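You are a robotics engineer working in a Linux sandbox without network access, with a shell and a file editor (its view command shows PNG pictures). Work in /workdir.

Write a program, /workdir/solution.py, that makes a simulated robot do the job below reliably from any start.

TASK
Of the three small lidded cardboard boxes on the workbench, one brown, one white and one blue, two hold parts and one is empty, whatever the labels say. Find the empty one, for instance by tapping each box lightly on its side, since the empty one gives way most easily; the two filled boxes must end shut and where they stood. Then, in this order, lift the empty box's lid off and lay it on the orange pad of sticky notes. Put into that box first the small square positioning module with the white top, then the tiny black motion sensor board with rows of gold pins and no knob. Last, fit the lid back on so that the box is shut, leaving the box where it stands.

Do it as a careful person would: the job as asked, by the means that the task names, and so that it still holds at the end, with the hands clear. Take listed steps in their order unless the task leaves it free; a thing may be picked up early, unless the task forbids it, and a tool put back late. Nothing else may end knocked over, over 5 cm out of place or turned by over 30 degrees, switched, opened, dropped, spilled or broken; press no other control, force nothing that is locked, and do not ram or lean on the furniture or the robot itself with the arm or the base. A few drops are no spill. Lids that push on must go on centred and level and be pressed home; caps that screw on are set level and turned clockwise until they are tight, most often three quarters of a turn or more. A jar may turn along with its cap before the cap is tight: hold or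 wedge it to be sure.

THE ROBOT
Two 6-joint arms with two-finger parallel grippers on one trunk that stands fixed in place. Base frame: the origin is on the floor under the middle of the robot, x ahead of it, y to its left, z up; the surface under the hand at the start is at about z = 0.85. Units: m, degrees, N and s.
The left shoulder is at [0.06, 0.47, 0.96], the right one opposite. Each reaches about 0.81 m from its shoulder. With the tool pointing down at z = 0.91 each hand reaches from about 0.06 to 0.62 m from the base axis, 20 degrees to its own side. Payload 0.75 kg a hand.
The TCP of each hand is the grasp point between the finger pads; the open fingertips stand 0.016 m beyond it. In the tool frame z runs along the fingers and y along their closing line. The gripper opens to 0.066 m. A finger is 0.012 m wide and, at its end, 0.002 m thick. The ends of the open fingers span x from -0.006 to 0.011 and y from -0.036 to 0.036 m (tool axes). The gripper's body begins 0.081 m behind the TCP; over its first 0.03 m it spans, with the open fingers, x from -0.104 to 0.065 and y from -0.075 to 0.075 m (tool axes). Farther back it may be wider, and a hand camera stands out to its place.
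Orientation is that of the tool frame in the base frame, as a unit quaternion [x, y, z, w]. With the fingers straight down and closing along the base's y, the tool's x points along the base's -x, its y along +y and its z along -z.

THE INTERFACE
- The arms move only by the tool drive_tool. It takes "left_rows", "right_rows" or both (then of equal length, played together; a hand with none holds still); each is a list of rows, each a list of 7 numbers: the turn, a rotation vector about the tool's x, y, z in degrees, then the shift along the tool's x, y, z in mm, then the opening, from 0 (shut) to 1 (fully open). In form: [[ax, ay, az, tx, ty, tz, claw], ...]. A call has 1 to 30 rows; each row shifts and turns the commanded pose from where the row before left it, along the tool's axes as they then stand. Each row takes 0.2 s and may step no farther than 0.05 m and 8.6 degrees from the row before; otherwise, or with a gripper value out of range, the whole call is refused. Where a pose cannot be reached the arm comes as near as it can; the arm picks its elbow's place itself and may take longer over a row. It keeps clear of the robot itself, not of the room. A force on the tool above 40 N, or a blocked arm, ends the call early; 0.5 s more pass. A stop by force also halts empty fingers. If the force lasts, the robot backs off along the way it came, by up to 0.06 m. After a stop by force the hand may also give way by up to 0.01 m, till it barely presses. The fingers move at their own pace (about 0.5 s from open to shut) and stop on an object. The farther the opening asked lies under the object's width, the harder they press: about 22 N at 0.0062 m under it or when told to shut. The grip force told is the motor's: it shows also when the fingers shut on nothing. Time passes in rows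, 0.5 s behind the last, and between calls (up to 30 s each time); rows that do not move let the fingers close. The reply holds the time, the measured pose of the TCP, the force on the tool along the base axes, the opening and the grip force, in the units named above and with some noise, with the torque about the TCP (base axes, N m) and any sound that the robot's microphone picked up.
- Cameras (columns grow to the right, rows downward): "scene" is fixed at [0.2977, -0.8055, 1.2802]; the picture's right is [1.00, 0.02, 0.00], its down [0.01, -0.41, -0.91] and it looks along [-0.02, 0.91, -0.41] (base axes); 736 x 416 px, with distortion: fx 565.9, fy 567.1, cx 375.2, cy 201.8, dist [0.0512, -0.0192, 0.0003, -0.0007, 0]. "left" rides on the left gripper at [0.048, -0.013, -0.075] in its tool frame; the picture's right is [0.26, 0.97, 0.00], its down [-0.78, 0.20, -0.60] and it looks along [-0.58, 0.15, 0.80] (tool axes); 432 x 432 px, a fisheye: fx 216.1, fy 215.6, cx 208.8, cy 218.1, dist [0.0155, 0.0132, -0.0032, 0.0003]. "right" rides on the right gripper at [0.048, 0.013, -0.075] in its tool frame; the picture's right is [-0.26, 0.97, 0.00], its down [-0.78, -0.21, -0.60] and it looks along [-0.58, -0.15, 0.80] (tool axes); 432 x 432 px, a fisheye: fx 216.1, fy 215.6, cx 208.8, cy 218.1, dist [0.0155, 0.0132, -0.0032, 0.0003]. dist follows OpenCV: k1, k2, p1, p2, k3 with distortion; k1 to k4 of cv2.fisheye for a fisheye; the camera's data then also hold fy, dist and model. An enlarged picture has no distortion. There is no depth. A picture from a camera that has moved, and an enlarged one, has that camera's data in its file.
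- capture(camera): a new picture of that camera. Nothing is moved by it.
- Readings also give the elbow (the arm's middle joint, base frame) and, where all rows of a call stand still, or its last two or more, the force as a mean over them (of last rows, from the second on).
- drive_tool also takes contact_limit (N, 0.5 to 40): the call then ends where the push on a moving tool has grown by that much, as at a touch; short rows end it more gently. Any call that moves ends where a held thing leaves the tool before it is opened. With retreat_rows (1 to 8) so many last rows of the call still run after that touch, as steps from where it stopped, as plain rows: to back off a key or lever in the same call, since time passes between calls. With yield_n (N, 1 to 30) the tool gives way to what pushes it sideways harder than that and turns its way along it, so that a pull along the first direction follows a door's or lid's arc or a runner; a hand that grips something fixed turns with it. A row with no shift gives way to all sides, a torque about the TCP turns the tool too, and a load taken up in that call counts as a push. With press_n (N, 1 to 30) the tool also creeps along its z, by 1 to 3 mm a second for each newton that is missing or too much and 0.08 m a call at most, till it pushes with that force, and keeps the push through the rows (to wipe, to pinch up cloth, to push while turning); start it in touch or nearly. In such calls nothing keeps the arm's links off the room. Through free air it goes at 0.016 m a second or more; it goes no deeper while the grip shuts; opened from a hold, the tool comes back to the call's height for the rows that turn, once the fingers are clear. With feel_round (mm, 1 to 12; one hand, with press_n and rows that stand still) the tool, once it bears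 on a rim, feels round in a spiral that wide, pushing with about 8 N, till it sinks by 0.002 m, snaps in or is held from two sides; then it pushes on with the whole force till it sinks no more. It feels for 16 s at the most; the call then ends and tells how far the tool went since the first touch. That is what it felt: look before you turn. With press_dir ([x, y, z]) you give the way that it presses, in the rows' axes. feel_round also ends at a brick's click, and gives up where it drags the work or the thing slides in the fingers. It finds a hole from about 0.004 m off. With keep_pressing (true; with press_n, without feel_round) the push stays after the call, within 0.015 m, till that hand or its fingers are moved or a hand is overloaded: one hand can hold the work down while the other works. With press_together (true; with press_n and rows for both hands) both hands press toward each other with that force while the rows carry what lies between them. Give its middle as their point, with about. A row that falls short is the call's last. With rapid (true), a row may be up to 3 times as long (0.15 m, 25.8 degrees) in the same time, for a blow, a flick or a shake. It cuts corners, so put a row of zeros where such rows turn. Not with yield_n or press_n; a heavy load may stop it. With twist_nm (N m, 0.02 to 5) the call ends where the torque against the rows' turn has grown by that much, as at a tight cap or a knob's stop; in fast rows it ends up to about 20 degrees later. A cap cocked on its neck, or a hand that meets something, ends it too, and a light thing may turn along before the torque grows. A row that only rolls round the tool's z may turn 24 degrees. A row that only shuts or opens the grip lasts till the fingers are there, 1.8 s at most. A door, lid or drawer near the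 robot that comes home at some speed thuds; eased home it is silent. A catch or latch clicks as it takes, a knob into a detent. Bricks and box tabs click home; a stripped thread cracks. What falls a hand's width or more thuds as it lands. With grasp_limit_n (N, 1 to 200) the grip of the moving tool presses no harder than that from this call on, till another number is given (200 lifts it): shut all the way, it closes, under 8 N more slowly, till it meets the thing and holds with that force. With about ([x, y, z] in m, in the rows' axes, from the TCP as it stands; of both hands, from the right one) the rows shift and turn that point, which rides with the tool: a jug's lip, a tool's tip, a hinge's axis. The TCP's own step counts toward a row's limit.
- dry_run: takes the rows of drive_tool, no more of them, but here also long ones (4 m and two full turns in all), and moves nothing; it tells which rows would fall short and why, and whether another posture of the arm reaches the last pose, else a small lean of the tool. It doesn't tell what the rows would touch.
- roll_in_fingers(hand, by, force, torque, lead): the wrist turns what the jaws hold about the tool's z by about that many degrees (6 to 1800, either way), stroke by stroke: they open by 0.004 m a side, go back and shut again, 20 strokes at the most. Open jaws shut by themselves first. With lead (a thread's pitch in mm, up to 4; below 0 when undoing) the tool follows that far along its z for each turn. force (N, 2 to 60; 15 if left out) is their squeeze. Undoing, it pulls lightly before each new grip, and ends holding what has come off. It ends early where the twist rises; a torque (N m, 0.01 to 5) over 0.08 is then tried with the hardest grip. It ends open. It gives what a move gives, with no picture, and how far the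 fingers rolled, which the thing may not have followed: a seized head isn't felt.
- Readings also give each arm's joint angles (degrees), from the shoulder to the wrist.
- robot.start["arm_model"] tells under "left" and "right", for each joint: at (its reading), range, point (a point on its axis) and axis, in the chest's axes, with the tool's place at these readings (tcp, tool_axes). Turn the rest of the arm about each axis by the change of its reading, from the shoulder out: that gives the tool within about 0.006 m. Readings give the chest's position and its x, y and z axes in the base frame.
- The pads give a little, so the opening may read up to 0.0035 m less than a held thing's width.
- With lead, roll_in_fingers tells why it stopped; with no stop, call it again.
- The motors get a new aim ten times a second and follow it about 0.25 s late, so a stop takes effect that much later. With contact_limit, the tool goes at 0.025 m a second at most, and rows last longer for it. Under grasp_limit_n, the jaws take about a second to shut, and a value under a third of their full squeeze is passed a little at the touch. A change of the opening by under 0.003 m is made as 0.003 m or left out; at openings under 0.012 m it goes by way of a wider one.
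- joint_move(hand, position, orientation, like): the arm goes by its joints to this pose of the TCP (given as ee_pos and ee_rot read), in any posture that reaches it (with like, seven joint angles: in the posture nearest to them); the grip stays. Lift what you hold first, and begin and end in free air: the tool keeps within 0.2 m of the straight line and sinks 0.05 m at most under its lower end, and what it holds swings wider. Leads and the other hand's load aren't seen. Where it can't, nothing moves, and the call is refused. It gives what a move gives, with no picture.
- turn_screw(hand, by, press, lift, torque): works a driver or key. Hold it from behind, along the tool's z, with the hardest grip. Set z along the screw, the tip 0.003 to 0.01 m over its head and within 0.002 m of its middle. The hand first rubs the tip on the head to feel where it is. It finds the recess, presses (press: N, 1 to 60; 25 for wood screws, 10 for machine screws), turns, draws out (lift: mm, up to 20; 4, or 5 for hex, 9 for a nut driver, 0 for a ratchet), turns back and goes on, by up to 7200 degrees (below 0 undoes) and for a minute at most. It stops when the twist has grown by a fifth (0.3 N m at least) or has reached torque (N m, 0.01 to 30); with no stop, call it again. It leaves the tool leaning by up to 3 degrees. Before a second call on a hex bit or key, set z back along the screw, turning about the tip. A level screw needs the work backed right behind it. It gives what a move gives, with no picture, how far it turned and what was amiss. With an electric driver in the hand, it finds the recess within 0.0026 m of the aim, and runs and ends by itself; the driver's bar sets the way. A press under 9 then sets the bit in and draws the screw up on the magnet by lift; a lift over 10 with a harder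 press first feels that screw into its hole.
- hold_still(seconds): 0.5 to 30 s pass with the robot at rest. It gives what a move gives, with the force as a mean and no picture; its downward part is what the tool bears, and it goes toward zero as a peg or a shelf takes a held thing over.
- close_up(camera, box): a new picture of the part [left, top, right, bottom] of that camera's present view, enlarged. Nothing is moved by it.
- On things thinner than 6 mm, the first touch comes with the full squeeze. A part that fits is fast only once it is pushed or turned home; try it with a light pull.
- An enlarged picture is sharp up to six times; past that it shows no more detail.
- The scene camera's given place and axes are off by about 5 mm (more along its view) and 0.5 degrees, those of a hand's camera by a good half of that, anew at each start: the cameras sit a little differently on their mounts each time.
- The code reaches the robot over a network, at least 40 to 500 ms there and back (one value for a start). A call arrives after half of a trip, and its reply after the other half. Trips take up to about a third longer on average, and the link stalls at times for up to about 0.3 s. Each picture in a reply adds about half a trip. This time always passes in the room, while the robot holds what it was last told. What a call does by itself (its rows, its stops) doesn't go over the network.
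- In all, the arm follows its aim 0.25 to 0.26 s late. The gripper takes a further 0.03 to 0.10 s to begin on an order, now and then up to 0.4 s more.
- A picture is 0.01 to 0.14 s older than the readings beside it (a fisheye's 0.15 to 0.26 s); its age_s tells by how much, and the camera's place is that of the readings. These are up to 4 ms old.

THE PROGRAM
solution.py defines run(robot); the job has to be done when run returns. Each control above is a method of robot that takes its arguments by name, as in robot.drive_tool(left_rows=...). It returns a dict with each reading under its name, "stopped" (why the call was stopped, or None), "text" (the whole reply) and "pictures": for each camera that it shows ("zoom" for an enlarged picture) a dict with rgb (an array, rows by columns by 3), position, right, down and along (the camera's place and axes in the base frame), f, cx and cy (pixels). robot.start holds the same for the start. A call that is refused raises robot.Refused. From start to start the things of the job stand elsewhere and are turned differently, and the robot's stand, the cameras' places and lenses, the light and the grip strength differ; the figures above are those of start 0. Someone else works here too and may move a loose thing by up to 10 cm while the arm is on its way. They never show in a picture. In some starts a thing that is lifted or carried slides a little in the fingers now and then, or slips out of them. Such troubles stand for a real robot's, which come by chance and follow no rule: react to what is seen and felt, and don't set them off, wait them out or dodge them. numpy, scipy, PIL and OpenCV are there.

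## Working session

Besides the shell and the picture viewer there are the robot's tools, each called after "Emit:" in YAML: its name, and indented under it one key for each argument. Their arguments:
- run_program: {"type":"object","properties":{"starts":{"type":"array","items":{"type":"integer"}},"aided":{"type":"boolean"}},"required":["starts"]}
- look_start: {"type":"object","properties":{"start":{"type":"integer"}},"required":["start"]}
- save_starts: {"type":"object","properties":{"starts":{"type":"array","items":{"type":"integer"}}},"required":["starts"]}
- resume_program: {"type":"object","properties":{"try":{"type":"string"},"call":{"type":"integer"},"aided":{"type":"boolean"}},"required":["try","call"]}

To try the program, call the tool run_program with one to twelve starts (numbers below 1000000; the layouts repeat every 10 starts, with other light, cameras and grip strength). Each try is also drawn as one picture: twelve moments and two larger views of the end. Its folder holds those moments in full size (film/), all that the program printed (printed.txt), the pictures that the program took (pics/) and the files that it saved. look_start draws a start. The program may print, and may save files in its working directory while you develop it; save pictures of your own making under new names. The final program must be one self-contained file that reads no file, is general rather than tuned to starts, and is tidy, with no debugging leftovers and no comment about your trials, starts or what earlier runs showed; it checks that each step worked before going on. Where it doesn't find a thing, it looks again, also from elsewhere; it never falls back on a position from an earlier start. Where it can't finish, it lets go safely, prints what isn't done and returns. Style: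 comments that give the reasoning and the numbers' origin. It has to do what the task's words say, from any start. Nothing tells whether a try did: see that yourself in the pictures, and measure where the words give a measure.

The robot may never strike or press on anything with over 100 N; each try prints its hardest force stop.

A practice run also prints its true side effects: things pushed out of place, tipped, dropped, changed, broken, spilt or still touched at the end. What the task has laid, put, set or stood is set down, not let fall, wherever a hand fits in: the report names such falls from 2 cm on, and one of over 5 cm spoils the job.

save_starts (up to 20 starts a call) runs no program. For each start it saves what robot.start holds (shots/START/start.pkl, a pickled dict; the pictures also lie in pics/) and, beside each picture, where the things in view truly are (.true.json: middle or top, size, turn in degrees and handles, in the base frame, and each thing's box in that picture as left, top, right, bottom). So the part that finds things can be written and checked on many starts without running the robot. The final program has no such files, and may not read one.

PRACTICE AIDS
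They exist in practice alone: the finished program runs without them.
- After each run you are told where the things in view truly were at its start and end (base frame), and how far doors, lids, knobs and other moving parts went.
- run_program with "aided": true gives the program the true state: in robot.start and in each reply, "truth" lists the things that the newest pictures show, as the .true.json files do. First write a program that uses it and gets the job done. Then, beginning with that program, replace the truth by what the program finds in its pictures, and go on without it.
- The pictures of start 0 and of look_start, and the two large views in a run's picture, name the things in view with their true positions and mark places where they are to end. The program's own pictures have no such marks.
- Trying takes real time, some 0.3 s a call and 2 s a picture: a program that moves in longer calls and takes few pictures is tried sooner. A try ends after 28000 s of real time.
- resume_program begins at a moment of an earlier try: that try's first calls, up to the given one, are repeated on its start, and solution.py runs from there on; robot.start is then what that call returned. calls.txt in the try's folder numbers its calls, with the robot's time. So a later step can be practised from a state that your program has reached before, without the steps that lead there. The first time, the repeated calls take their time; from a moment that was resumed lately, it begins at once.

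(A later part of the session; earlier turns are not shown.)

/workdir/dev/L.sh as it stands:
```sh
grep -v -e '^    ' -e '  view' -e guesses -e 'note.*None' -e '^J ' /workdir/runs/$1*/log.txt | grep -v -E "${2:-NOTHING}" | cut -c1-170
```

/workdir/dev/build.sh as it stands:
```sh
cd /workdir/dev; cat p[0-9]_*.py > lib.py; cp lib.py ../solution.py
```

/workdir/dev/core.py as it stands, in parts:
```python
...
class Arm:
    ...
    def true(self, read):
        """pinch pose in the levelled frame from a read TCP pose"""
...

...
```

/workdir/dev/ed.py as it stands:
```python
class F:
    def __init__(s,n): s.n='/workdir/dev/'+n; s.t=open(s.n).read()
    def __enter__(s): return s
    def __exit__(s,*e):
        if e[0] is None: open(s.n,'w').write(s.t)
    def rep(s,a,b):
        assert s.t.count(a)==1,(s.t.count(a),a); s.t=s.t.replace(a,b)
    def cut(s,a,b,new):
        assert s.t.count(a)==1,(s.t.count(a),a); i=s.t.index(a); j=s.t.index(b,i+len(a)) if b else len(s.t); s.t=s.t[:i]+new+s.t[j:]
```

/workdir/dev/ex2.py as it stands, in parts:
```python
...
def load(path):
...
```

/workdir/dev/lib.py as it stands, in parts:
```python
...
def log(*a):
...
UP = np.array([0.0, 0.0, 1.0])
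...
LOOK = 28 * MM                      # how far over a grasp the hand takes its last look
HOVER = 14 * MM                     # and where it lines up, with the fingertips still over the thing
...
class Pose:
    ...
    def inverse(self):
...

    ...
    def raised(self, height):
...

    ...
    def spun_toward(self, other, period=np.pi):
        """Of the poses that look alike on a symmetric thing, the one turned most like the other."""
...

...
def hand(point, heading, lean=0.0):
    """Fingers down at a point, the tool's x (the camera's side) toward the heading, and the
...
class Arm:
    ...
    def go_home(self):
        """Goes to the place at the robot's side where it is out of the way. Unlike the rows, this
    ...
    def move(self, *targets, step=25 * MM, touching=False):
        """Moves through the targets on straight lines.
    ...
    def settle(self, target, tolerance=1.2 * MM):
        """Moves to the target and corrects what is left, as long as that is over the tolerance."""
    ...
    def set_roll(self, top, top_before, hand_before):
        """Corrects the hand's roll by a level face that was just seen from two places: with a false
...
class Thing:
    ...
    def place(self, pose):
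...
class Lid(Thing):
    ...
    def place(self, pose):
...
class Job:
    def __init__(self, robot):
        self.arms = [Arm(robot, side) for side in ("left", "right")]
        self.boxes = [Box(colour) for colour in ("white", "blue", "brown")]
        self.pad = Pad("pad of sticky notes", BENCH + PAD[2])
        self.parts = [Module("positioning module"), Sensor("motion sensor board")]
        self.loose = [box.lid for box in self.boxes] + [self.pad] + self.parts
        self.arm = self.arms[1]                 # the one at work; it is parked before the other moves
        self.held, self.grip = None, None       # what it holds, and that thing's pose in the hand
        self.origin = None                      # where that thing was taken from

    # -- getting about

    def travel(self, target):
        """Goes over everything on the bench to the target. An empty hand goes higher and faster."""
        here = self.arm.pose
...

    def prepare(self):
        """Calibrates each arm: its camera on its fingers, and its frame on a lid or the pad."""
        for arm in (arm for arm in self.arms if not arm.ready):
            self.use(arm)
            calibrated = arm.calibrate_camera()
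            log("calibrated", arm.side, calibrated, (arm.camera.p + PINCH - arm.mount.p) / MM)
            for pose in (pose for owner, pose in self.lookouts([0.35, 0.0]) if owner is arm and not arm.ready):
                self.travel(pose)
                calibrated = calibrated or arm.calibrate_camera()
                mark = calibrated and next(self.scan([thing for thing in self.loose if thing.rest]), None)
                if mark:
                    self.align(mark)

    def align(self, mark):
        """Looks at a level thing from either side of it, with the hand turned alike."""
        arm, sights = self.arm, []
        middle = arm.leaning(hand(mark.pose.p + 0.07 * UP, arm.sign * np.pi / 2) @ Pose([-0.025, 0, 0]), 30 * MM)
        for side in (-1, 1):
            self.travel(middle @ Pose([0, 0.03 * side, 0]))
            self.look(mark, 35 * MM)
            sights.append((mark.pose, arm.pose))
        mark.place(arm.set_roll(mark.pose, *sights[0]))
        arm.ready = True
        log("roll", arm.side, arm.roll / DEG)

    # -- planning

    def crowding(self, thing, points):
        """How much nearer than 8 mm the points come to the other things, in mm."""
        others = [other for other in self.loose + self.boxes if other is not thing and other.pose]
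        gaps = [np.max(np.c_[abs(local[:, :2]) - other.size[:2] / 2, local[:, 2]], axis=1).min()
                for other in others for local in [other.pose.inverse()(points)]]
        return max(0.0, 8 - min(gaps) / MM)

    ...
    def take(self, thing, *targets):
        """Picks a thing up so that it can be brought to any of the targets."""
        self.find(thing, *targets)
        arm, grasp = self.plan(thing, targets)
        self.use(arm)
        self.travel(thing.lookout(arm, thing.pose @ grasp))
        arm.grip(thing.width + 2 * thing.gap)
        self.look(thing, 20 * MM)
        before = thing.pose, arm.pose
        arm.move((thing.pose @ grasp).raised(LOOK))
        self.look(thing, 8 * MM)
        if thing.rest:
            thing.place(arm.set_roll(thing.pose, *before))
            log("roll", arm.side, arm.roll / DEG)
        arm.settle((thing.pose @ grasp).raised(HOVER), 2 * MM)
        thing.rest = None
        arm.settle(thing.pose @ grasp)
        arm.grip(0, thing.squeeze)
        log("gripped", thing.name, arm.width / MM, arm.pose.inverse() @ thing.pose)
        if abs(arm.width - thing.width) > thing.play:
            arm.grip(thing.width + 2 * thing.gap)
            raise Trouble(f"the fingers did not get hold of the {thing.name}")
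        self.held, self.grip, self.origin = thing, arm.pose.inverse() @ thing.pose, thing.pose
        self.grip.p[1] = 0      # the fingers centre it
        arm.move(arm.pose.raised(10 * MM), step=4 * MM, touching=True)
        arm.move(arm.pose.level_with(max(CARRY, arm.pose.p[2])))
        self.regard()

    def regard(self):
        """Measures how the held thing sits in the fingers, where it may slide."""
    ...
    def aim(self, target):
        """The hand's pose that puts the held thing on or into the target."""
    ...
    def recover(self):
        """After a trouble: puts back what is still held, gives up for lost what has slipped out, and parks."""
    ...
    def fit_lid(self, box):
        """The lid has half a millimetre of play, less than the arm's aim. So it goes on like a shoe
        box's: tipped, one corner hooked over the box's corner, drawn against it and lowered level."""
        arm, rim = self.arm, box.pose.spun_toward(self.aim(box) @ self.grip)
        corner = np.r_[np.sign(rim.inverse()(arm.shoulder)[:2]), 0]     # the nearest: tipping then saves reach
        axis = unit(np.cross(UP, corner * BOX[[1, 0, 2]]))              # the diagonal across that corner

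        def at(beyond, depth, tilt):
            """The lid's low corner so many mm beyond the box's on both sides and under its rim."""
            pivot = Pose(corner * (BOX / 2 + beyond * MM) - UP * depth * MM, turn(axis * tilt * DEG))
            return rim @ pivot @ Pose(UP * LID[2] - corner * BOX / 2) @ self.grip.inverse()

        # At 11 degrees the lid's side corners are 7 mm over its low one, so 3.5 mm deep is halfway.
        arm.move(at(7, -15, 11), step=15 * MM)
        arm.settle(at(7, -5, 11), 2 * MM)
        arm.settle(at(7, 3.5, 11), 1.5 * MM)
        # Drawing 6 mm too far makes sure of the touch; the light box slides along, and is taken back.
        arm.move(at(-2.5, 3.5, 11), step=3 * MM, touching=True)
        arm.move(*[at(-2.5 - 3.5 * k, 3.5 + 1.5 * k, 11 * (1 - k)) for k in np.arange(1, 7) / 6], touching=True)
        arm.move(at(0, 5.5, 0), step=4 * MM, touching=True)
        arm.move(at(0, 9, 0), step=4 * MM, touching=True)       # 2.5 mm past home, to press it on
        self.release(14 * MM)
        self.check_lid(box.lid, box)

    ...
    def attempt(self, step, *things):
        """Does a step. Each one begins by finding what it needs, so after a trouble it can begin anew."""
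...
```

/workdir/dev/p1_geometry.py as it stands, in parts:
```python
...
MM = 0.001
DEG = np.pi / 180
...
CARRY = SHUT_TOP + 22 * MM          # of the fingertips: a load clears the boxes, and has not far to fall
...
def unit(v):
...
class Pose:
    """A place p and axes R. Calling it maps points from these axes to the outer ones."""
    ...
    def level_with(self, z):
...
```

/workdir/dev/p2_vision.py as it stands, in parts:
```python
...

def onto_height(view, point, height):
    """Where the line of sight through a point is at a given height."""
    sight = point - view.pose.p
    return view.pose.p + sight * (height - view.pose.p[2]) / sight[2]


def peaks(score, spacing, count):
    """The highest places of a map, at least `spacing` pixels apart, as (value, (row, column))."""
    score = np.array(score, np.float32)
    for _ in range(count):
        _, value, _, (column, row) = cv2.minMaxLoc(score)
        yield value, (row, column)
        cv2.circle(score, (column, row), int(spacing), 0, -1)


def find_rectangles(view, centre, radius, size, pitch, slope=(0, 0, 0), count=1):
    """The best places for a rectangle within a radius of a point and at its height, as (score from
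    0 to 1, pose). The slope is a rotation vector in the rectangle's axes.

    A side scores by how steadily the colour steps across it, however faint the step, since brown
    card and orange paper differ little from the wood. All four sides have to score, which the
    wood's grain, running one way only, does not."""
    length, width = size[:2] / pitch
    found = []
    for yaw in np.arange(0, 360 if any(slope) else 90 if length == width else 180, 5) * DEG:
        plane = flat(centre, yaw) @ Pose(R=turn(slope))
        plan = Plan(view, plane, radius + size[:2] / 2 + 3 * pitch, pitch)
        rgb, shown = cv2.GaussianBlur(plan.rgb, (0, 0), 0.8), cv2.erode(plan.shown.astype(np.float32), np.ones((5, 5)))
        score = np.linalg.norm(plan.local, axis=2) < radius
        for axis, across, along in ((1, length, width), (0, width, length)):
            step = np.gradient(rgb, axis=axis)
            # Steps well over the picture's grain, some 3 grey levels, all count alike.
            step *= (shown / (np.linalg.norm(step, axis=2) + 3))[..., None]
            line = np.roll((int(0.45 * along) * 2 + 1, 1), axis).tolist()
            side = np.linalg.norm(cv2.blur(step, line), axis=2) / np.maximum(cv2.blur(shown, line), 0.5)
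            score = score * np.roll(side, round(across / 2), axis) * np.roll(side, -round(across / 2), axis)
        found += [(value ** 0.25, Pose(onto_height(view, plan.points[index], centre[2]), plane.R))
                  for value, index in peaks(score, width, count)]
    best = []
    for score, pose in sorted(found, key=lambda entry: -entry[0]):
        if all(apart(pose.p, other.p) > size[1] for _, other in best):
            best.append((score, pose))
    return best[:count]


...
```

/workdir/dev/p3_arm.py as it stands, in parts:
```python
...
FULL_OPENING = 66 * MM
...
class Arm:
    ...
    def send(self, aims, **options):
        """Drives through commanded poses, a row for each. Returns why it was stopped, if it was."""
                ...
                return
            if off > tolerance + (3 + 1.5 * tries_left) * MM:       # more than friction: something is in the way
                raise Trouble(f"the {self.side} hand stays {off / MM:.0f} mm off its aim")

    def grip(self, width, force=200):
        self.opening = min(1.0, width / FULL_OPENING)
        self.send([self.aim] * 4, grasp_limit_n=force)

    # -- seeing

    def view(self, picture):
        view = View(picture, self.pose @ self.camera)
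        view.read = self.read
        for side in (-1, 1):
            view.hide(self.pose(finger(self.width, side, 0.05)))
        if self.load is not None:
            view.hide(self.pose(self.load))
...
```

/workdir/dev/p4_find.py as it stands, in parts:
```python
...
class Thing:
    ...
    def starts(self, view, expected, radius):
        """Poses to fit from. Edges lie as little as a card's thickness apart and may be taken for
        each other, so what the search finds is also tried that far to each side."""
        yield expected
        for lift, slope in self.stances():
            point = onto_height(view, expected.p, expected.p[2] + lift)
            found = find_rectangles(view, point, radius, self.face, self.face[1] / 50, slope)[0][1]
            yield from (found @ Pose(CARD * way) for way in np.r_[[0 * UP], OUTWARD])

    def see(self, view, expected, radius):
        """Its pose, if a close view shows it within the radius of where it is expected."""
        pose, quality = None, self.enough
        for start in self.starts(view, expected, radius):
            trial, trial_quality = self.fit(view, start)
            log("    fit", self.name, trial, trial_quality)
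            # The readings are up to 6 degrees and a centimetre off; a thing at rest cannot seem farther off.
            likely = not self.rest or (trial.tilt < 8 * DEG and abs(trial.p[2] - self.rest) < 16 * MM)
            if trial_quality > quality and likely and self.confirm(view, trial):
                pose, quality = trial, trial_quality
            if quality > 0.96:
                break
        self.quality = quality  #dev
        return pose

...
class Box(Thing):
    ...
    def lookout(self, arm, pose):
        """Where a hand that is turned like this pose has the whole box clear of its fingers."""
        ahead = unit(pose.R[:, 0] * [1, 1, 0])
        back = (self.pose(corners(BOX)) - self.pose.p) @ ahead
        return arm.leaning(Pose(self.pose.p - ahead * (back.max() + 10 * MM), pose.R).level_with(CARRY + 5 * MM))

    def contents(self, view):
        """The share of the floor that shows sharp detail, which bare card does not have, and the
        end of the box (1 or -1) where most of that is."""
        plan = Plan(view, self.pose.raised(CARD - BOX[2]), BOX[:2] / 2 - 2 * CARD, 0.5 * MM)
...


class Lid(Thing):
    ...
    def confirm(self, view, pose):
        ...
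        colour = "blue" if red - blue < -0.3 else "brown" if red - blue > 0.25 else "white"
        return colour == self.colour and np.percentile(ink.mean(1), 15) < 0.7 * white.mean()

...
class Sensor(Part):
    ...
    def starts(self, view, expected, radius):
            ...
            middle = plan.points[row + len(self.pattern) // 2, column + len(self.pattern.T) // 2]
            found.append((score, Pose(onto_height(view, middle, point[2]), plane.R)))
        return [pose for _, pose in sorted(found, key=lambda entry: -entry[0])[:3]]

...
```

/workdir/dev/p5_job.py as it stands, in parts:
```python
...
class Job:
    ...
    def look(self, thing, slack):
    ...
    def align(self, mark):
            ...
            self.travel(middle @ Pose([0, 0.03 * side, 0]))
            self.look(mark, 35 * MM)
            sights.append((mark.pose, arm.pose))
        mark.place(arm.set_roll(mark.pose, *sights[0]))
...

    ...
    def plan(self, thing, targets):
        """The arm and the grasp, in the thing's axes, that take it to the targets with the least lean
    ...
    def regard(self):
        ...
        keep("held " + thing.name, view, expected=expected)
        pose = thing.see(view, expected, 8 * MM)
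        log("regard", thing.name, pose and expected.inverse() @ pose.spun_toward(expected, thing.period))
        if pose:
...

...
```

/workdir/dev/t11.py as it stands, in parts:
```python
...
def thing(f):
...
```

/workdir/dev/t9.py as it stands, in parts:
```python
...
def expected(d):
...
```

```bash
cd /workdir/dev; cat > x.py <<'EOF'
from ed import F
with F('p3_arm.py') as f:
    f.cut('    def grip(self', '    # -- seeing', '''    def grip(self, width, force=200):
        """Sets the fingers, and waits till they are at rest: under a force limit they close slowly."""
        self.opening = min(1.0, width / FULL_OPENING)
        for _ in range(5):
            before = self.width
            self.send([self.aim] * 3, grasp_limit_n=force)
            if abs(self.width - before) < MM or abs(self.width - width) < MM:
                break

''')
with F('p4_find.py') as f:
    f.cut('        ahead = unit(pose.R[:, 0] * [1, 1, 0])', '    def contents', '''        pose = Pose(self.pose.p, pose.R).level_with(CARRY + 5 * MM)
        for _ in range(3):      # the lean changes what is in view, and that the place and so the lean
            leaning = arm.leaning(pose)
            eye = (leaning @ arm.camera).p
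            # The picture ends 20 degrees ahead of the tool's z; a held part juts 12 mm out of the fingers.
            limits = eye + leaning.R @ [np.tan(20 * DEG), 0, 1], leaning(np.array([12, 0, 2]) * MM)
            pose.p += self.pose.p - np.mean([onto_height(eye, point, self.pose.p[2]) for point in limits], 0)
        return arm.leaning(pose)

''')
    f.rep('"""Where a hand that is turned like this pose has the whole box clear of its fingers."""','"""Where a hand that is turned like this pose has the box midway between its fingers and the\n        picture\'s edge."""')
    f.rep('point = onto_height(view, expected.p,','point = onto_height(view.pose.p, expected.p,')
    f.rep('Pose(onto_height(view, middle,','Pose(onto_height(view.pose.p, middle,')
    f.rep("np.percentile(ink.mean(1), 15) < 0.7 * white.mean()","np.percentile(ink.mean(1), 5) < 0.8 * white.mean()")
    f.rep('''    def see(self, view, expected, radius):
        """Its pose, if a close view shows it within the radius of where it is expected."""
        pose, quality = None, self.enough
''','''    def see(self, view, expected, radius, leniency=0.0):
        """Its pose, if a close view shows it within the radius of where it is expected."""
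        pose, quality = None, self.enough - leniency
''')
with F('p2_vision.py') as f:
    f.cut('def onto_height','def peaks','''def onto_height(eye, point, height):
    """Where the line of sight through a point is at a given height."""
    return eye + (point - eye) * (height - eye[2]) / (point[2] - eye[2])


''')
    f.rep('onto_height(view, plan.points','onto_height(view.pose.p, plan.points')
with F('p5_job.py') as f:
    f.rep('pose = thing.see(view, expected, 8 * MM)\n        log("regard"','pose = thing.see(view, expected, 8 * MM, leniency=0.15)      # nothing else can be there\n        log("regard"')
    f.rep('''            self.look(mark, 35 * MM)
''','''            self.look(mark, 25 * MM)
''')
EOF
python3 x.py; sh build.sh; cat t11.py; cat ex2.py | head -40; python3 - <<'EOF'
import json,glob
f=glob.glob('/workdir/shots/0/pics/*scene*.true.json')[0]
print(json.dumps(json.load(open(f)))[:1500])
EOF
```

```text
# refit all stored looks; print quality and deviation from expected
from v import *
import lib,time
def thing(f):
    n=f.split('/')[-1][4:-3].split('_',1)[1]
    if n.endswith('box'): return Box(n.split('_')[0])
    if n.endswith('lid'): return Box(n.split('_')[0]).lid
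    if n.startswith('pad'): return Pad('pad',.86)
    return (Module if n.startswith('pos') else Sensor)(n)
if __name__=='__main__':
  for r in sys.argv[2:]:
    for f in sorted(glob.glob(f'/workdir/runs/{r}*/views/*_{sys.argv[1]}*')):
        v,k=load(f); t=thing(f); e=k['expected']; out=''
        for foot in (1,0):
            lib.FOOT=foot; t0=time.time()
            p=t.see(v,e,.02)
            if p: p=p.spun_toward(e,t.period); d=e.to(p); out+=f' | q{t.quality:.2f} {d[:3]/MM} {d[3:]/DEG}'
            else: out+=' | None'
            if isinstance(t,(Part)): break
        print(f.split('start')[1].replace('/views','')[:16],e.inverse()(v.pose.p).round(3)*1000,out,f'{time.time()-t0:.1f}s')
from lib import *
from lay import layout
import pickle,os
np.set_printoptions(precision=1,suppress=True,linewidth=160)
def start_no(): return int(os.getcwd().split('start')[-1].split('_')[0].split('/')[0])
def fmt(p): return f'{p.p*1000} yaw {np.degrees(p.yaw):.1f} tilt {np.degrees(p.R[:2,2])}'
def keep(name,v,**k):
    v2=View.__new__(View); v2.__dict__.update(v.__dict__); v2.rgb=v.rgb.astype(np.uint8)
    pickle.dump(dict(view=v2,**k),open(name+'.pkl','wb'))
def load(path):
    d=pickle.load(open(path,'rb')); d['view'].rgb=d['view'].rgb.astype(np.float32); return d
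def park(a): a.move(hand([.28,.45*a.sign,1.05],np.pi),step=.04)
def sight(a,size,guess,inner=None,margin=.015):
    v=a.close_view(guess(block(size)),margin)
    sc,p=find_rectangles(v,guess.p,.02,size,.0008)[0]
    p,q=fit_outline([v],block_outline(size,inner),p.spun_toward(guess))
    return v,p,q,sc
def fit_lid(arm,grip,box,log=print):
    corner=np.r_[np.sign(box.inverse()(arm.shoulder)[:2]),0]
    axis=unit(np.cross(UP,corner*BOX[[1,0,2]])); rim=corner*BOX/2
    def at(off,depth,tilt):
        return box@Pose(rim+corner*off*MM-UP*depth*MM,turn(axis*tilt*DEG))@Pose(UP*LID[2]-rim)@grip.inverse()
    def miss(t): return box.R.T@arm.pose.to(t)[:3]*1000*[corner[0],corner[1],1]
    arm.move(at(6,-15,11))
    ok=arm.settle(at(6,-5,11),2*MM); m=[miss(at(6,-5,11))]
    arm.move(at(6,3.5,11),step=.005); m.append(miss(at(6,3.5,11)))
    arm.move(at(-2,3.5,11),step=.003); m.append(miss(at(-2,3.5,11)))
    arm.move(*[at(-2-4*k,3.5+1.5*k,11*(1-k)) for k in np.linspace(0,1,7)[1:]]); m.append(miss(at(-6,5,0)))
    arm.move(at(0,5.5,0),step=.004); m.append(miss(at(0,5.5,0)))
    arm.move(at(0,9,0),step=.004); m.append(miss(at(0,9,0)))
    log('   miss',ok,*m)Traceback (most recent call last):
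  File "<stdin>", line 2, in <module>
IndexError: list index out of range
```

```bash
cd /workdir; ls shots | head -30 | tr '\n' ' '; ls shots/1 shots/1/pics; cat dev/lay.py; python3 - <<'EOF'
import json,glob
f=glob.glob('/workdir/shots/1/**/*.true.json',recursive=True)[0]
print(json.dumps(json.load(open(f)))[:1800])
EOF
```

```text
0 1 10 11 12 13 14 15 16 17 18 19 2 3 4 5 6 7 8 9 shots/1:
pics
start.pkl

shots/1/pics:
000_left.json
000_left.png
000_right.json
000_right.png
000_scene.json
000_scene.png
import numpy as np
BY=[-.017,.039,-.039,.044,.111,-.055,.191,.237,.195,-.19]
P=[(.384,-.257),(.293,-.118),(.312,-.309),(.256,-.132),(.315,-.007),(.239,-.156),(.305,.008),(.238,-.037),(.293,.091),(.239,-.439)]
M=[(.415,.071),(.432,.132),(.434,-.06),(.328,.102),(.406,.225),(.329,.006),(.421,.283),(.447,.289),(.418,.274),(.434,-.073)]
S=[(.426,-.13),(.378,-.123),(.426,-.271),(.392,-.116),(.399,-.03),(.421,-.284),(.407,.111),(.431,.107),(.433,.158),(.351,-.277)]
def layout(s):
    k=s%10; x=.05*(k==0); y=BY[k]
    return {n:np.array(v) for n,v in dict(blue=(.25+x,y,.873),white=(.38+x,y,.873),brown=(.28+x,y+.16,.873),pad=(*P[k],.86),module=(*M[k],.856),sensor=(*S[k],.863)).items()}Traceback (most recent call last):
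  File "<stdin>", line 2, in <module>
IndexError: list index out of range
```

```bash
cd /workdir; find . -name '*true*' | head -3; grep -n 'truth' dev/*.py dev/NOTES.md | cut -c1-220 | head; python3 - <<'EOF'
import pickle
d=pickle.load(open('/workdir/shots/1/start.pkl','rb')); print(d.keys())
EOF
```

```text
./shots/3/pics/000_scene.true.json
./shots/3/pics/000_right.true.json
./shots/3/pics/000_left.true.json
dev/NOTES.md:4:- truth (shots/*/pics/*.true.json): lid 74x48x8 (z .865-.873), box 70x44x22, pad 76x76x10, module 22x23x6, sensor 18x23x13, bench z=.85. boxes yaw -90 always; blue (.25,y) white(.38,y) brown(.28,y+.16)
dict_keys(['stopped', 'text', 'clock', 'left_ee_pos', 'left_ee_rot', 'left_ft_force', 'left_torque', 'left_grip_width', 'left_grip_force', 'left_joint angles', 'left_elbow', 'right_ee_pos', 'right_ee_rot', 'right_ft_force', 'right_torque', 'right_grip_width', 'right_grip_force', 'right_joint angles', 'right_elbow', 'chest position', 'chest axes', 'pictures', 'arm_model'])
```

```bash
cd /workdir; python3 -c "
import json
d=json.load(open('shots/3/pics/000_right.true.json')); print(json.dumps(d)[:1400])"; cat runs/025_start9/printed.txt | head -20
```

```text
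{"time_s": 0.0, "things": [{"name": "box lid", "centre": [0.38, 0.044, 0.869], "size": [0.074, 0.048, 0.008], "yaw": -90.0, "tilt": 0, "foot_top_z": [0.865, 0.873], "box": [304, 138, 354, 168]}, {"name": "sticky notes", "centre": [0.256, -0.132, 0.855], "size": [0.076, 0.076, 0.01], "yaw": -22.0, "tilt": 0, "foot_top_z": [0.85, 0.86], "box": [166, 68, 232, 131]}, {"name": "positioning module", "centre": [0.328, 0.102, 0.853], "size": [0.022, 0.023, 0.006], "yaw": 42.0, "tilt": 0, "foot_top_z": [0.85, 0.856], "box": [347, 111, 367, 134]}, {"name": "parts box", "centre": [0.38, 0.044, 0.861], "size": [0.07, 0.044, 0.022], "yaw": -90.0, "tilt": 0, "foot_top_z": [0.85, 0.872], "box": [302, 136, 348, 164]}, {"name": "motion sensor board", "centre": [0.392, -0.116, 0.856], "size": [0.018, 0.023, 0.013], "yaw": -65.0, "tilt": 1, "foot_top_z": [0.85, 0.863], "box": [223, 172, 238, 189]}, {"name": "box lid", "centre": [0.25, 0.044, 0.869], "size": [0.074, 0.048, 0.008], "yaw": -90.0, "tilt": 0, "foot_top_z": [0.865, 0.873], "box": [292, 43, 365, 108]}, {"name": "parts box", "centre": [0.25, 0.044, 0.861], "size": [0.07, 0.044, 0.022], "yaw": -90.0, "tilt": 0, "foot_top_z": [0.85, 0.872], "box": [294, 59, 304, 92]}, {"name": "box lid", "centre": [0.28, 0.204, 0.869], "size": [0.074, 0.048, 0.008], "yaw": -90.0, "tilt": 0, "foot_top_z": [0.865, 0.873], "box": [377, 58, 442, 128]}, {"name"
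Trouble: the white lid does not sit right in the fingers.
The white box is empty.
Trouble: the right arm was stopped: stopped in row 18 (right hand): the held thing left the tool; the commanded pose is now the measured one.
Trouble: the white lid is not where it was expected.
Trouble: the white lid does not sit right on the white box.
Done: both parts are in the white box, and it is shut.
```

```bash
cd /workdir/dev; cat > x.py <<'EOF'
from ed import F
with F('p5_job.py') as f:
    f.rep('''    def prepare(self):''','''    def look_again(self, thing, pose, slack):
        """Moves on with the hand turned alike, and measures anew the thing that was just measured.
        If that lies level, the two sights give the hand's roll."""
        before = thing.pose, self.arm.pose
        self.arm.move(pose)
        self.look(thing, slack)
        log("  again", thing.name, before[0].inverse() @ thing.pose)
        if thing.rest:
            thing.place(self.arm.set_roll(thing.pose, *before))
            log("roll", self.arm.side, self.arm.roll / DEG)

    def prepare(self):''')
    f.cut('        arm, sights = self.arm, []','    # -- planning','''        arm = self.arm
        middle = arm.leaning(hand(mark.pose.p + 0.07 * UP, arm.sign * np.pi / 2) @ Pose([-0.025, 0, 0]), 30 * MM)
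        self.travel(middle @ Pose([0, -0.03, 0]))
        self.look(mark, 30 * MM)
        self.look_again(mark, middle @ Pose([0, 0.03, 0]), 20 * MM)
        arm.ready = True

''')
    f.cut('        before = thing.pose, arm.pose\n','        arm.settle((thing.pose @ grasp).raised(HOVER)','''        self.look_again(thing, (thing.pose @ grasp).raised(LOOK), 8 * MM)
''')
    f.rep('''        arm, rim = self.arm, box.pose.spun_toward(self.aim(box) @ self.grip)
''','''        arm = self.arm
        # From 4 cm short of its place, the lid still leaves half of the box in view.
        self.look_again(box, (self.aim(box) @ Pose([-0.04, 0, 0])).level_with(arm.pose.p[2]), 10 * MM)
        self.regard()
        rim = box.pose.spun_toward(self.aim(box) @ self.grip)
''')
EOF
python3 x.py; sh build.sh; cat > e_fit.py <<'EOF'

def run(robot):
    job = Job(robot)
    for arm in job.arms: arm.go_home()
    job.attempt(job.prepare)
    job.attempt(job.find, *[b.lid for b in job.boxes])
    ok = bad = 0
    for k in range(3):
        for box in job.boxes:
            try:
                job.attempt(job.shut, box)
            except Trouble as t:
                print("gave up", t)
    job.recover()
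EOF
cat lib.py e_fit.py > ../solution.py
```

```text
(no output)
```

Emit:
run_program:
  starts: [7,9,2,4]

```text
start 7: the program ran to its end; ended at 713 s after 372 calls; force stops 0; side effects: none; picture: runs/026_start7/film.png
truly, at the start (base frame, m): box lid middle [0.38, 0.237, 0.869], turned -90.0 degrees; sticky notes middle [0.238, -0.037, 0.855], turned -9.0 degrees; positioning module middle [0.447, 0.289, 0.853], turned 129.0 degrees; parts box middle [0.38, 0.237, 0.861], turned -90.0 degrees; motion sensor board middle [0.431, 0.107, 0.856], turned -39.0 degrees; brass tip cleaner middle [0.56, -0.51, 0.863], turned -90.0 degrees; solder wire middle [0.538, -0.602, 0.876]; iron cord middle [0.552, -0.582, 0.857]; solder spool middle [0.57, -0.605, 0.888], turned to -0.0 degrees (shut 0.0, open 360.0); soldering iron middle [0.629, -0.425, 0.891], turned 0.0 degrees; box lid middle [0.28, 0.397, 0.869], turned -90.0 degrees; solder reel stand middle [0.57, -0.605, 0.874], turned -90.0 degrees; parts box middle [0.28, 0.397, 0.861], turned -90.0 degrees; box lid middle [0.25, 0.237, 0.869], turned -90.0 degrees; iron rest middle [0.657, -0.425, 0.876], turned -90.0 degrees; parts box middle [0.25, 0.237, 0.861], turned -90.0 degrees
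truly, at the end (base frame, m): box lid middle [0.384, 0.235, 0.869], turned -89.0 degrees; sticky notes middle [0.238, -0.037, 0.855], turned -9.0 degrees; positioning module middle [0.447, 0.289, 0.853], turned 129.0 degrees; parts box middle [0.385, 0.235, 0.861], turned -89.0 degrees; motion sensor board middle [0.431, 0.107, 0.856], turned -39.0 degrees; box lid middle [0.283, 0.396, 0.869], turned -89.0 degrees; parts box middle [0.284, 0.395, 0.861], turned -89.0 degrees; box lid middle [0.256, 0.223, 0.869], turned -88.0 degrees; parts box middle [0.257, 0.223, 0.861], turned -88.0 degrees; probe lead middle [0.542, 0.524, 0.857]; brass tip cleaner middle [0.56, -0.51, 0.863], turned -90.0 degrees; solder wire middle [0.538, -0.602, 0.876]; iron cord middle [0.552, -0.582, 0.857]; solder spool middle [0.57, -0.605, 0.888], turned to -0.0 degrees (shut 0.0, open 360.0); soldering iron middle [0.629, -0.425, 0.891], turned 0.0 degrees; solder reel stand middle [0.57, -0.605, 0.874], turned -90.0 degrees
truly, parts that move: solder spool turns from 0 (shut) to 360 (open) degrees: -0 at the start, -0 to -0 on the way, -0 at the end; servo tester switch turns from -12 (shut) to 12 (open) degrees: -12 at the start, -12 to -12 on the way, -12 at the end; servo tester dial turns from -90 (shut) to 90 (open) degrees: 0 at the start, 0 to 0 on the way, 0 at the end; encoder knob turns from 0 (shut) to 360 (open) degrees: 0 at the start, 0 to 0 on the way, 0 at the end
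Trouble: the blue lid does not sit right on the blue box.

start 9: the program ran to its end; ended at 2827 s after 1003 calls; force stops 0; side effects: parts box lid on the floor; parts box lid was pushed out of place; picture: runs/026_start9/film.png
truly, at the start (base frame, m): box lid middle [0.38, -0.19, 0.869], turned -90.0 degrees; sticky notes middle [0.239, -0.439, 0.855], turned -57.0 degrees; positioning module middle [0.434, -0.073, 0.853], turned 37.0 degrees; parts box middle [0.38, -0.19, 0.861], turned -90.0 degrees; motion sensor board middle [0.351, -0.277, 0.856], turned 148.0 degrees; probe lead middle [0.542, 0.424, 0.857]; probe lead middle [0.61, 0.395, 0.86]; meter dial middle [0.69, 0.45, 0.89], turned to -60.0 degrees (shut -60.0, open 60.0); hot plate switch middle [0.641, 0.647, 0.877], turned to -12.0 degrees (shut -12.0, open 12.0); multimeter middle [0.696, 0.45, 0.873], turned -90.0 degrees; test probe middle [0.665, 0.265, 0.857], turned -90.0 degrees; reflow hot plate middle [0.718, 0.605, 0.883], turned -90.0 degrees; brass tip cleaner middle [0.56, -0.61, 0.863], turned -90.0 degrees; soldering iron middle [0.629, -0.525, 0.891], turned 0.0 degrees; solder wire middle [0.538, -0.702, 0.876]; iron cord middle [0.552, -0.682, 0.857]
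truly, at the end (base frame, m): box lid middle [0.382, -0.186, 0.869], turned -89.0 degrees; sticky notes middle [0.239, -0.439, 0.855], turned -57.0 degrees; positioning module middle [0.434, -0.073, 0.853], turned 37.0 degrees; parts box middle [0.382, -0.185, 0.861], turned -89.0 degrees; motion sensor board middle [0.351, -0.277, 0.856], turned 148.0 degrees; probe lead middle [0.542, 0.424, 0.857]; parts box middle [0.247, -0.189, 0.861], turned -89.0 degrees; pin header middle [0.234, -0.19, 0.853], turned -89.0 degrees; pin header middle [0.246, -0.186, 0.853], turned -89.0 degrees; pin header middle [0.26, -0.183, 0.853], turned -89.0 degrees; brass tip cleaner middle [0.56, -0.61, 0.863], turned -90.0 degrees; soldering iron middle [0.629, -0.525, 0.891], turned 0.0 degrees; probe lead middle [0.61, 0.395, 0.86]; solder wire middle [0.538, -0.702, 0.876]; header board middle [0.63, -0.395, 0.858], turned -90.0 degrees; iron cord middle [0.552, -0.682, 0.857]
truly, parts that move: meter dial turns from -60 (shut) to 60 (open) degrees: -60 at the start, -60 to -60 on the way, -60 at the end; hot plate switch turns from -12 (shut) to 12 (open) degrees: -12 at the start, -12 to -12 on the way, -12 at the end; solder spool turns from 0 (shut) to 360 (open) degrees: -0 at the start, -0 to -0 on the way, -0 at the end; encoder knob turns from 0 (shut) to 360 (open) degrees: 0 at the start, 0 to 0 on the way, 0 at the end; servo tester switch turns from -12 (shut) to 12 (open) degrees: -12 at the start, -12 to -12 on the way, -12 at the end; servo tester dial turns from -90 (shut) to 90 (open) degrees: 0 at the start, 0 to 0 on the way, 0 at the end
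Trouble: the right arm was stopped: stopped in row 6 (right hand): the held thing left the tool; the commanded pose is now the measured one.
Trouble: the right arm was stopped: stopped in row 9 (right hand): the held thing left the tool; the commanded pose is now the measured one.
Trouble: not found: blue lid.
Trouble: not found: blue lid.
Trouble: not found: blue lid.
gave up no success in 4 tries
Trouble: not found: blue lid.
Trouble: not found: blue lid.
Trouble: not found: blue lid.
Trouble: not found: blue lid.
gave up no success in 4 tries

start 2: the program ran to its end; ended at 809 s after 402 calls; force stops 0; side effects: none; picture: runs/026_start2/film.png
truly, at the start (base frame, m): box lid middle [0.38, -0.039, 0.869], turned -90.0 degrees; sticky notes middle [0.312, -0.309, 0.855], turned 141.0 degrees; positioning module middle [0.434, -0.06, 0.853], turned 85.0 degrees; parts box middle [0.38, -0.039, 0.861], turned -90.0 degrees; motion sensor board middle [0.426, -0.271, 0.856], turned 142.0 degrees; box lid middle [0.28, 0.121, 0.869], turned -90.0 degrees; box lid middle [0.25, -0.039, 0.869], turned -90.0 degrees; parts box middle [0.28, 0.121, 0.861], turned -90.0 degrees; parts box middle [0.25, -0.039, 0.861], turned -90.0 degrees; soldering iron middle [0.629, -0.425, 0.891], turned 0.0 degrees; header board middle [0.63, -0.295, 0.858], turned -90.0 degrees; encoder knob middle [0.509, 0.019, 0.875], turned to 0.0 degrees (shut 0.0, open 360.0); black lead middle [0.499, -0.033, 0.864]; rotary encoder middle [0.513, 0.019, 0.859], turned -87.0 degrees; display module middle [0.513, 0.066, 0.854], turned -88.0 degrees; servo plug middle [0.573, -0.186, 0.853], turned 0.0 degrees
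truly, at the end (base frame, m): box lid middle [0.386, -0.037, 0.869], turned -90.0 degrees; sticky notes middle [0.312, -0.309, 0.855], turned 141.0 degrees; positioning module middle [0.434, -0.06, 0.853], turned 85.0 degrees; parts box middle [0.386, -0.037, 0.861], turned -90.0 degrees; motion sensor board middle [0.426, -0.271, 0.856], turned 142.0 degrees; probe lead middle [0.542, 0.524, 0.857]; brass tip cleaner middle [0.56, -0.51, 0.863], turned -90.0 degrees; iron cord middle [0.551, -0.582, 0.857]; solder spool middle [0.57, -0.605, 0.888], turned to -0.0 degrees (shut 0.0, open 360.0); soldering iron middle [0.629, -0.425, 0.891], turned 0.0 degrees; box lid middle [0.28, 0.118, 0.869], turned -89.0 degrees; solder reel stand middle [0.57, -0.605, 0.874], turned -90.0 degrees; parts box middle [0.281, 0.117, 0.861], turned -89.0 degrees; probe lead middle [0.61, 0.495, 0.86]; test probe middle [0.615, 0.365, 0.857], turned -90.0 degrees; red lead middle [0.503, 0.145, 0.865]
truly, parts that move: encoder knob turns from 0 (shut) to 360 (open) degrees: 0 at the start, 0 to 0 on the way, 0 at the end; servo tester switch turns from -12 (shut) to 12 (open) degrees: -12 at the start, -12 to -12 on the way, -12 at the end; servo tester dial turns from -90 (shut) to 90 (open) degrees: 0 at the start, 0 to 0 on the way, 0 at the end; meter dial turns from -60 (shut) to 60 (open) degrees: -60 at the start, -60 to -60 on the way, -60 at the end; solder spool turns from 0 (shut) to 360 (open) degrees: -0 at the start, -0 to -0 on the way, -0 at the end
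Trouble: the blue lid does not sit right on the blue box.

start 4: the program ran to its end; ended at 799 s after 364 calls; force stops 0; side effects: none; picture: runs/026_start4/film.png
truly, at the start (base frame, m): 
truly, at the end (base frame, m): box lid middle [0.384, 0.107, 0.869], turned -90.0 degrees; sticky notes middle [0.315, -0.007, 0.855], turned -66.0 degrees; positioning module middle [0.406, 0.225, 0.853], turned 170.0 degrees; parts box middle [0.384, 0.106, 0.861], turned -90.0 degrees; motion sensor board middle [0.399, -0.03, 0.856], turned -120.0 degrees; box lid middle [0.282, 0.27, 0.869], turned -91.0 degrees; parts box middle [0.282, 0.27, 0.861], turned -91.0 degrees; probe lead middle [0.542, 0.424, 0.857]; brass tip cleaner middle [0.56, -0.61, 0.863], turned -90.0 degrees; soldering iron middle [0.629, -0.525, 0.891], turned 0.0 degrees; probe lead middle [0.61, 0.395, 0.86]; servo plug middle [0.573, -0.286, 0.853], turned 0.0 degrees; box lid middle [0.253, 0.104, 0.869], turned -91.0 degrees; solder wire middle [0.538, -0.702, 0.876]; parts box middle [0.254, 0.104, 0.861], turned -91.0 degrees; header board middle [0.63, -0.395, 0.858], turned -90.0 degrees
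truly, parts that move: encoder knob turns from 0 (shut) to 360 (open) degrees: 0 at the start, 0 to 0 on the way, 0 at the end
Trouble: the blue lid does not sit right on the blue box.
Trouble: the left arm was stopped: stopped in row 6 (left hand): the held thing left the tool; the commanded pose is now the measured one.
```

```bash
cd /workdir; for s in 7 9 2 4; do echo "== $s"; sh dev/L.sh 026_start$s 'note|miss|regard|gripped|roll|STEP|calib' | grep -v 'plan' | cut -c1-110 | awk '/again/{a=$0; next} /check/{print a; print} /TROUBLE/{print}' | head -26; done
```

```text
== 7
  again white box <[ 0.1 -0.4  0. ] yaw -0.3 tilt [0. 0.]>
check white lid <[-1.5 -2.   1.3] yaw 0.2 tilt [-0.5  0.1]>
  again blue box <[-0.3  0.3  0. ] yaw -0.2 tilt [0. 0.]>
check blue lid <[-0.9 -1.   0.5] yaw 0.1 tilt [-0.6 -0.3]>
  again brown box <[-0.  -0.1  0. ] yaw -0.1 tilt [0. 0.]>
check brown lid <[ 0.  -0.1  0.4] yaw 0.3 tilt [-0.8 -0. ]>
  again white box <[-0.2 -0.8  0. ] yaw -0.3 tilt [0. 0.]>
check white lid <[-0.7 -0.4  1.2] yaw 0.0 tilt [-0.7 -0. ]>
  again blue box <[-0.2  0.2  0. ] yaw -0.2 tilt [0. 0.]>
check blue lid <[-1.3 -1.3  0.7] yaw 0.1 tilt [-0.7 -0.1]>
  again brown box <[ 0.4 -0.1  0. ] yaw -0.2 tilt [0. 0.]>
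check brown lid <[-0.2 -0.4  0.7] yaw 0.2 tilt [-0.6 -0.1]>
  again white box <[ 0.4 -0.3  0. ] yaw -0.2 tilt [0. 0.]>
check white lid <[ 0.2 -1.8  0.7] yaw 0.4 tilt [-0.6  0.1]>
  again blue box <[-0.2 -0.   0. ] yaw -0.3 tilt [0. 0.]>
check blue lid <[-1.  -2.1  3.5] yaw 1.9 tilt [ 5.5 -0. ]>
TROUBLE the blue lid does not sit right on the blue box
  again blue box <[0.3 0.  0. ] yaw -0.2 tilt [0. 0.]>
check blue lid <[-1.4 -0.1  0.3] yaw 0.2 tilt [-0.9 -0.3]>
  again brown box <[-0.1 -0.3  0. ] yaw -0.1 tilt [0. 0.]>
check brown lid <[ 0.5 -0.   0.4] yaw 0.4 tilt [-0.6  0.1]>
== 9
  again white box <[ 1.5 -0.5  0. ] yaw 0.2 tilt [0. 0.]>
check white lid <[ 0.3 -0.2  1.1] yaw 0.2 tilt [-0.4 -0.2]>
  again blue box <[ 2.  -0.7  0. ] yaw 0.3 tilt [0. 0.]>
check blue lid <[0.5 0.4 0.9] yaw 0.2 tilt [-0.9  0.1]>
  again brown box <[ 1.  -0.4  0. ] yaw 0.2 tilt [0. 0.]>
check brown lid <[ 1.8 -0.9  0.8] yaw 0.4 tilt [-0.8 -0. ]>
TROUBLE the right arm was stopped: stopped in row 6 (right hand): the held thing left the tool; the commanded 
  again white box <[ 0.6 -0.6  0. ] yaw 0.3 tilt [0. 0.]>
check white lid <[ 1.6 -0.7  1.2] yaw 0.3 tilt [-0.8 -0.2]>
TROUBLE the right arm was stopped: stopped in row 9 (right hand): the held thing left the tool; the commanded 
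TROUBLE not found: blue lid
TROUBLE not found: blue lid
TROUBLE not found: blue lid
  again brown box <[ 0.6 -0.3  0. ] yaw 0.2 tilt [0. 0.]>
check brown lid <[ 2.3 -0.3  0.8] yaw 0.4 tilt [-0.8 -0. ]>
  again white box <[ 0.5 -0.5  0. ] yaw 0.1 tilt [0. 0.]>
check white lid <[1.1 0.1 1. ] yaw 0.2 tilt [-0.6 -0.1]>
TROUBLE not found: blue lid
TROUBLE not found: blue lid
TROUBLE not found: blue lid
TROUBLE not found: blue lid
  again brown box <[ 0.9 -0.3  0. ] yaw 0.3 tilt [0. 0.]>
check brown lid <[ 0.9 -0.5  1. ] yaw 0.2 tilt [-0.8 -0.1]>
== 2
  again white box <[ 0.7 -0.2  0. ] yaw -0.1 tilt [0. 0.]>
check white lid <[ 1.7 -1.3  1. ] yaw -0.2 tilt [-0.4 -0. ]>
  again blue box <[0.  0.3 0. ] yaw 0.3 tilt [0. 0.]>
check blue lid <[ 0.5 -0.9  0.6] yaw -0.2 tilt [0.7 0.2]>
  again brown box <[-0.   0.8  0. ] yaw -0.1 tilt [0. 0.]>
check brown lid <[-0.4 -0.3  0.3] yaw -0.0 tilt [-0.6 -0.3]>
  again white box <[ 0.1 -0.3  0. ] yaw -0.2 tilt [0. 0.]>
check white lid <[-0.3 -1.1  0.8] yaw 0.1 tilt [-0.2 -0. ]>
  again blue box <[-0.1  0.1  0. ] yaw 0.2 tilt [0. 0.]>
check blue lid <[-0.2 -1.   0.8] yaw -0.2 tilt [0.6 0.3]>
  again brown box <[0.3 0.5 0. ] yaw -0.1 tilt [0. 0.]>
check brown lid <[ 0.  -0.3  0.4] yaw -0.0 tilt [-0.7 -0.2]>
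  again white box <[ 0.2 -0.4  0. ] yaw -0.2 tilt [0. 0.]>
check white lid <[ 0.5 -0.9  0.5] yaw -0.1 tilt [-0.2  0.1]>
  again blue box <[-0.1  0.   0. ] yaw 0.3 tilt [0. 0.]>
check blue lid <[ 0.3 -0.7  7. ] yaw 0.1 tilt [-5.1  9.9]>
TROUBLE the blue lid does not sit right on the blue box
  again blue box <[0.3 0.1 0. ] yaw 0.1 tilt [0. 0.]>
check blue lid <[ 0.3 -0.8  0.2] yaw -0.1 tilt [0.6 0.2]>
  again brown box <[0.1 0.6 0. ] yaw -0.1 tilt [0. 0.]>
check brown lid <[-1.1 -1.   0.3] yaw 0.2 tilt [-0.6 -0.3]>
== 4
  again white box <[-0.4  0.2  0. ] yaw -0.1 tilt [0. 0.]>
check white lid <[-0.6 -0.4  1.3] yaw 0.2 tilt [ 0.9 -0.2]>
  again blue box <[0.8 0.4 0. ] yaw 0.0 tilt [0. 0.]>
check blue lid <[ 0.1 -0.8  3.3] yaw -0.2 tilt [ 5.2 -0.2]>
TROUBLE the blue lid does not sit right on the blue box
  again blue box <[0.  0.5 0. ] yaw 0.0 tilt [0. 0.]>
check blue lid <[ 0.3 -0.7 -0.1] yaw -0.0 tilt [-0.9 -0.3]>
  again brown box <[0.9 0.4 0. ] yaw 0.1 tilt [0. 0.]>
check brown lid <[-0.5 -1.   0.4] yaw 0.2 tilt [-0.5  0.2]>
  again white box <[-0.9 -0.1  0. ] yaw -0.1 tilt [0. 0.]>
check white lid <[-1.6 -1.7  1.2] yaw 0.0 tilt [ 0.8 -0.1]>
  again blue box <[0.8 1.1 0. ] yaw 0.1 tilt [0. 0.]>
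check blue lid <[0.3 0.4 0.2] yaw -0.3 tilt [-0.8 -0.4]>
TROUBLE the left arm was stopped: stopped in row 6 (left hand): the held thing left the tool; the commanded po
  again brown box <[0.5 0.6 0. ] yaw 0.2 tilt [0. 0.]>
check brown lid <[-0.1 -0.7  0.2] yaw -0.1 tilt [-0.7 -0.3]>
  again white box <[-0.6 -0.1  0. ] yaw -0.0 tilt [0. 0.]>
check white lid <[-0.4 -0.9  1.1] yaw -0.3 tilt [ 1.  -0.2]>
  again blue box <[0.4 0.4 0. ] yaw -0.0 tilt [0. 0.]>
check blue lid <[-1.3 -0.6  0.2] yaw -0.0 tilt [-0.8 -0.6]>
  again brown box <[0.5 0.3 0. ] yaw -0.1 tilt [0. 0.]>
check brown lid <[-0.3 -0.6  0.2] yaw -0.2 tilt [-1.1 -0.2]>
```

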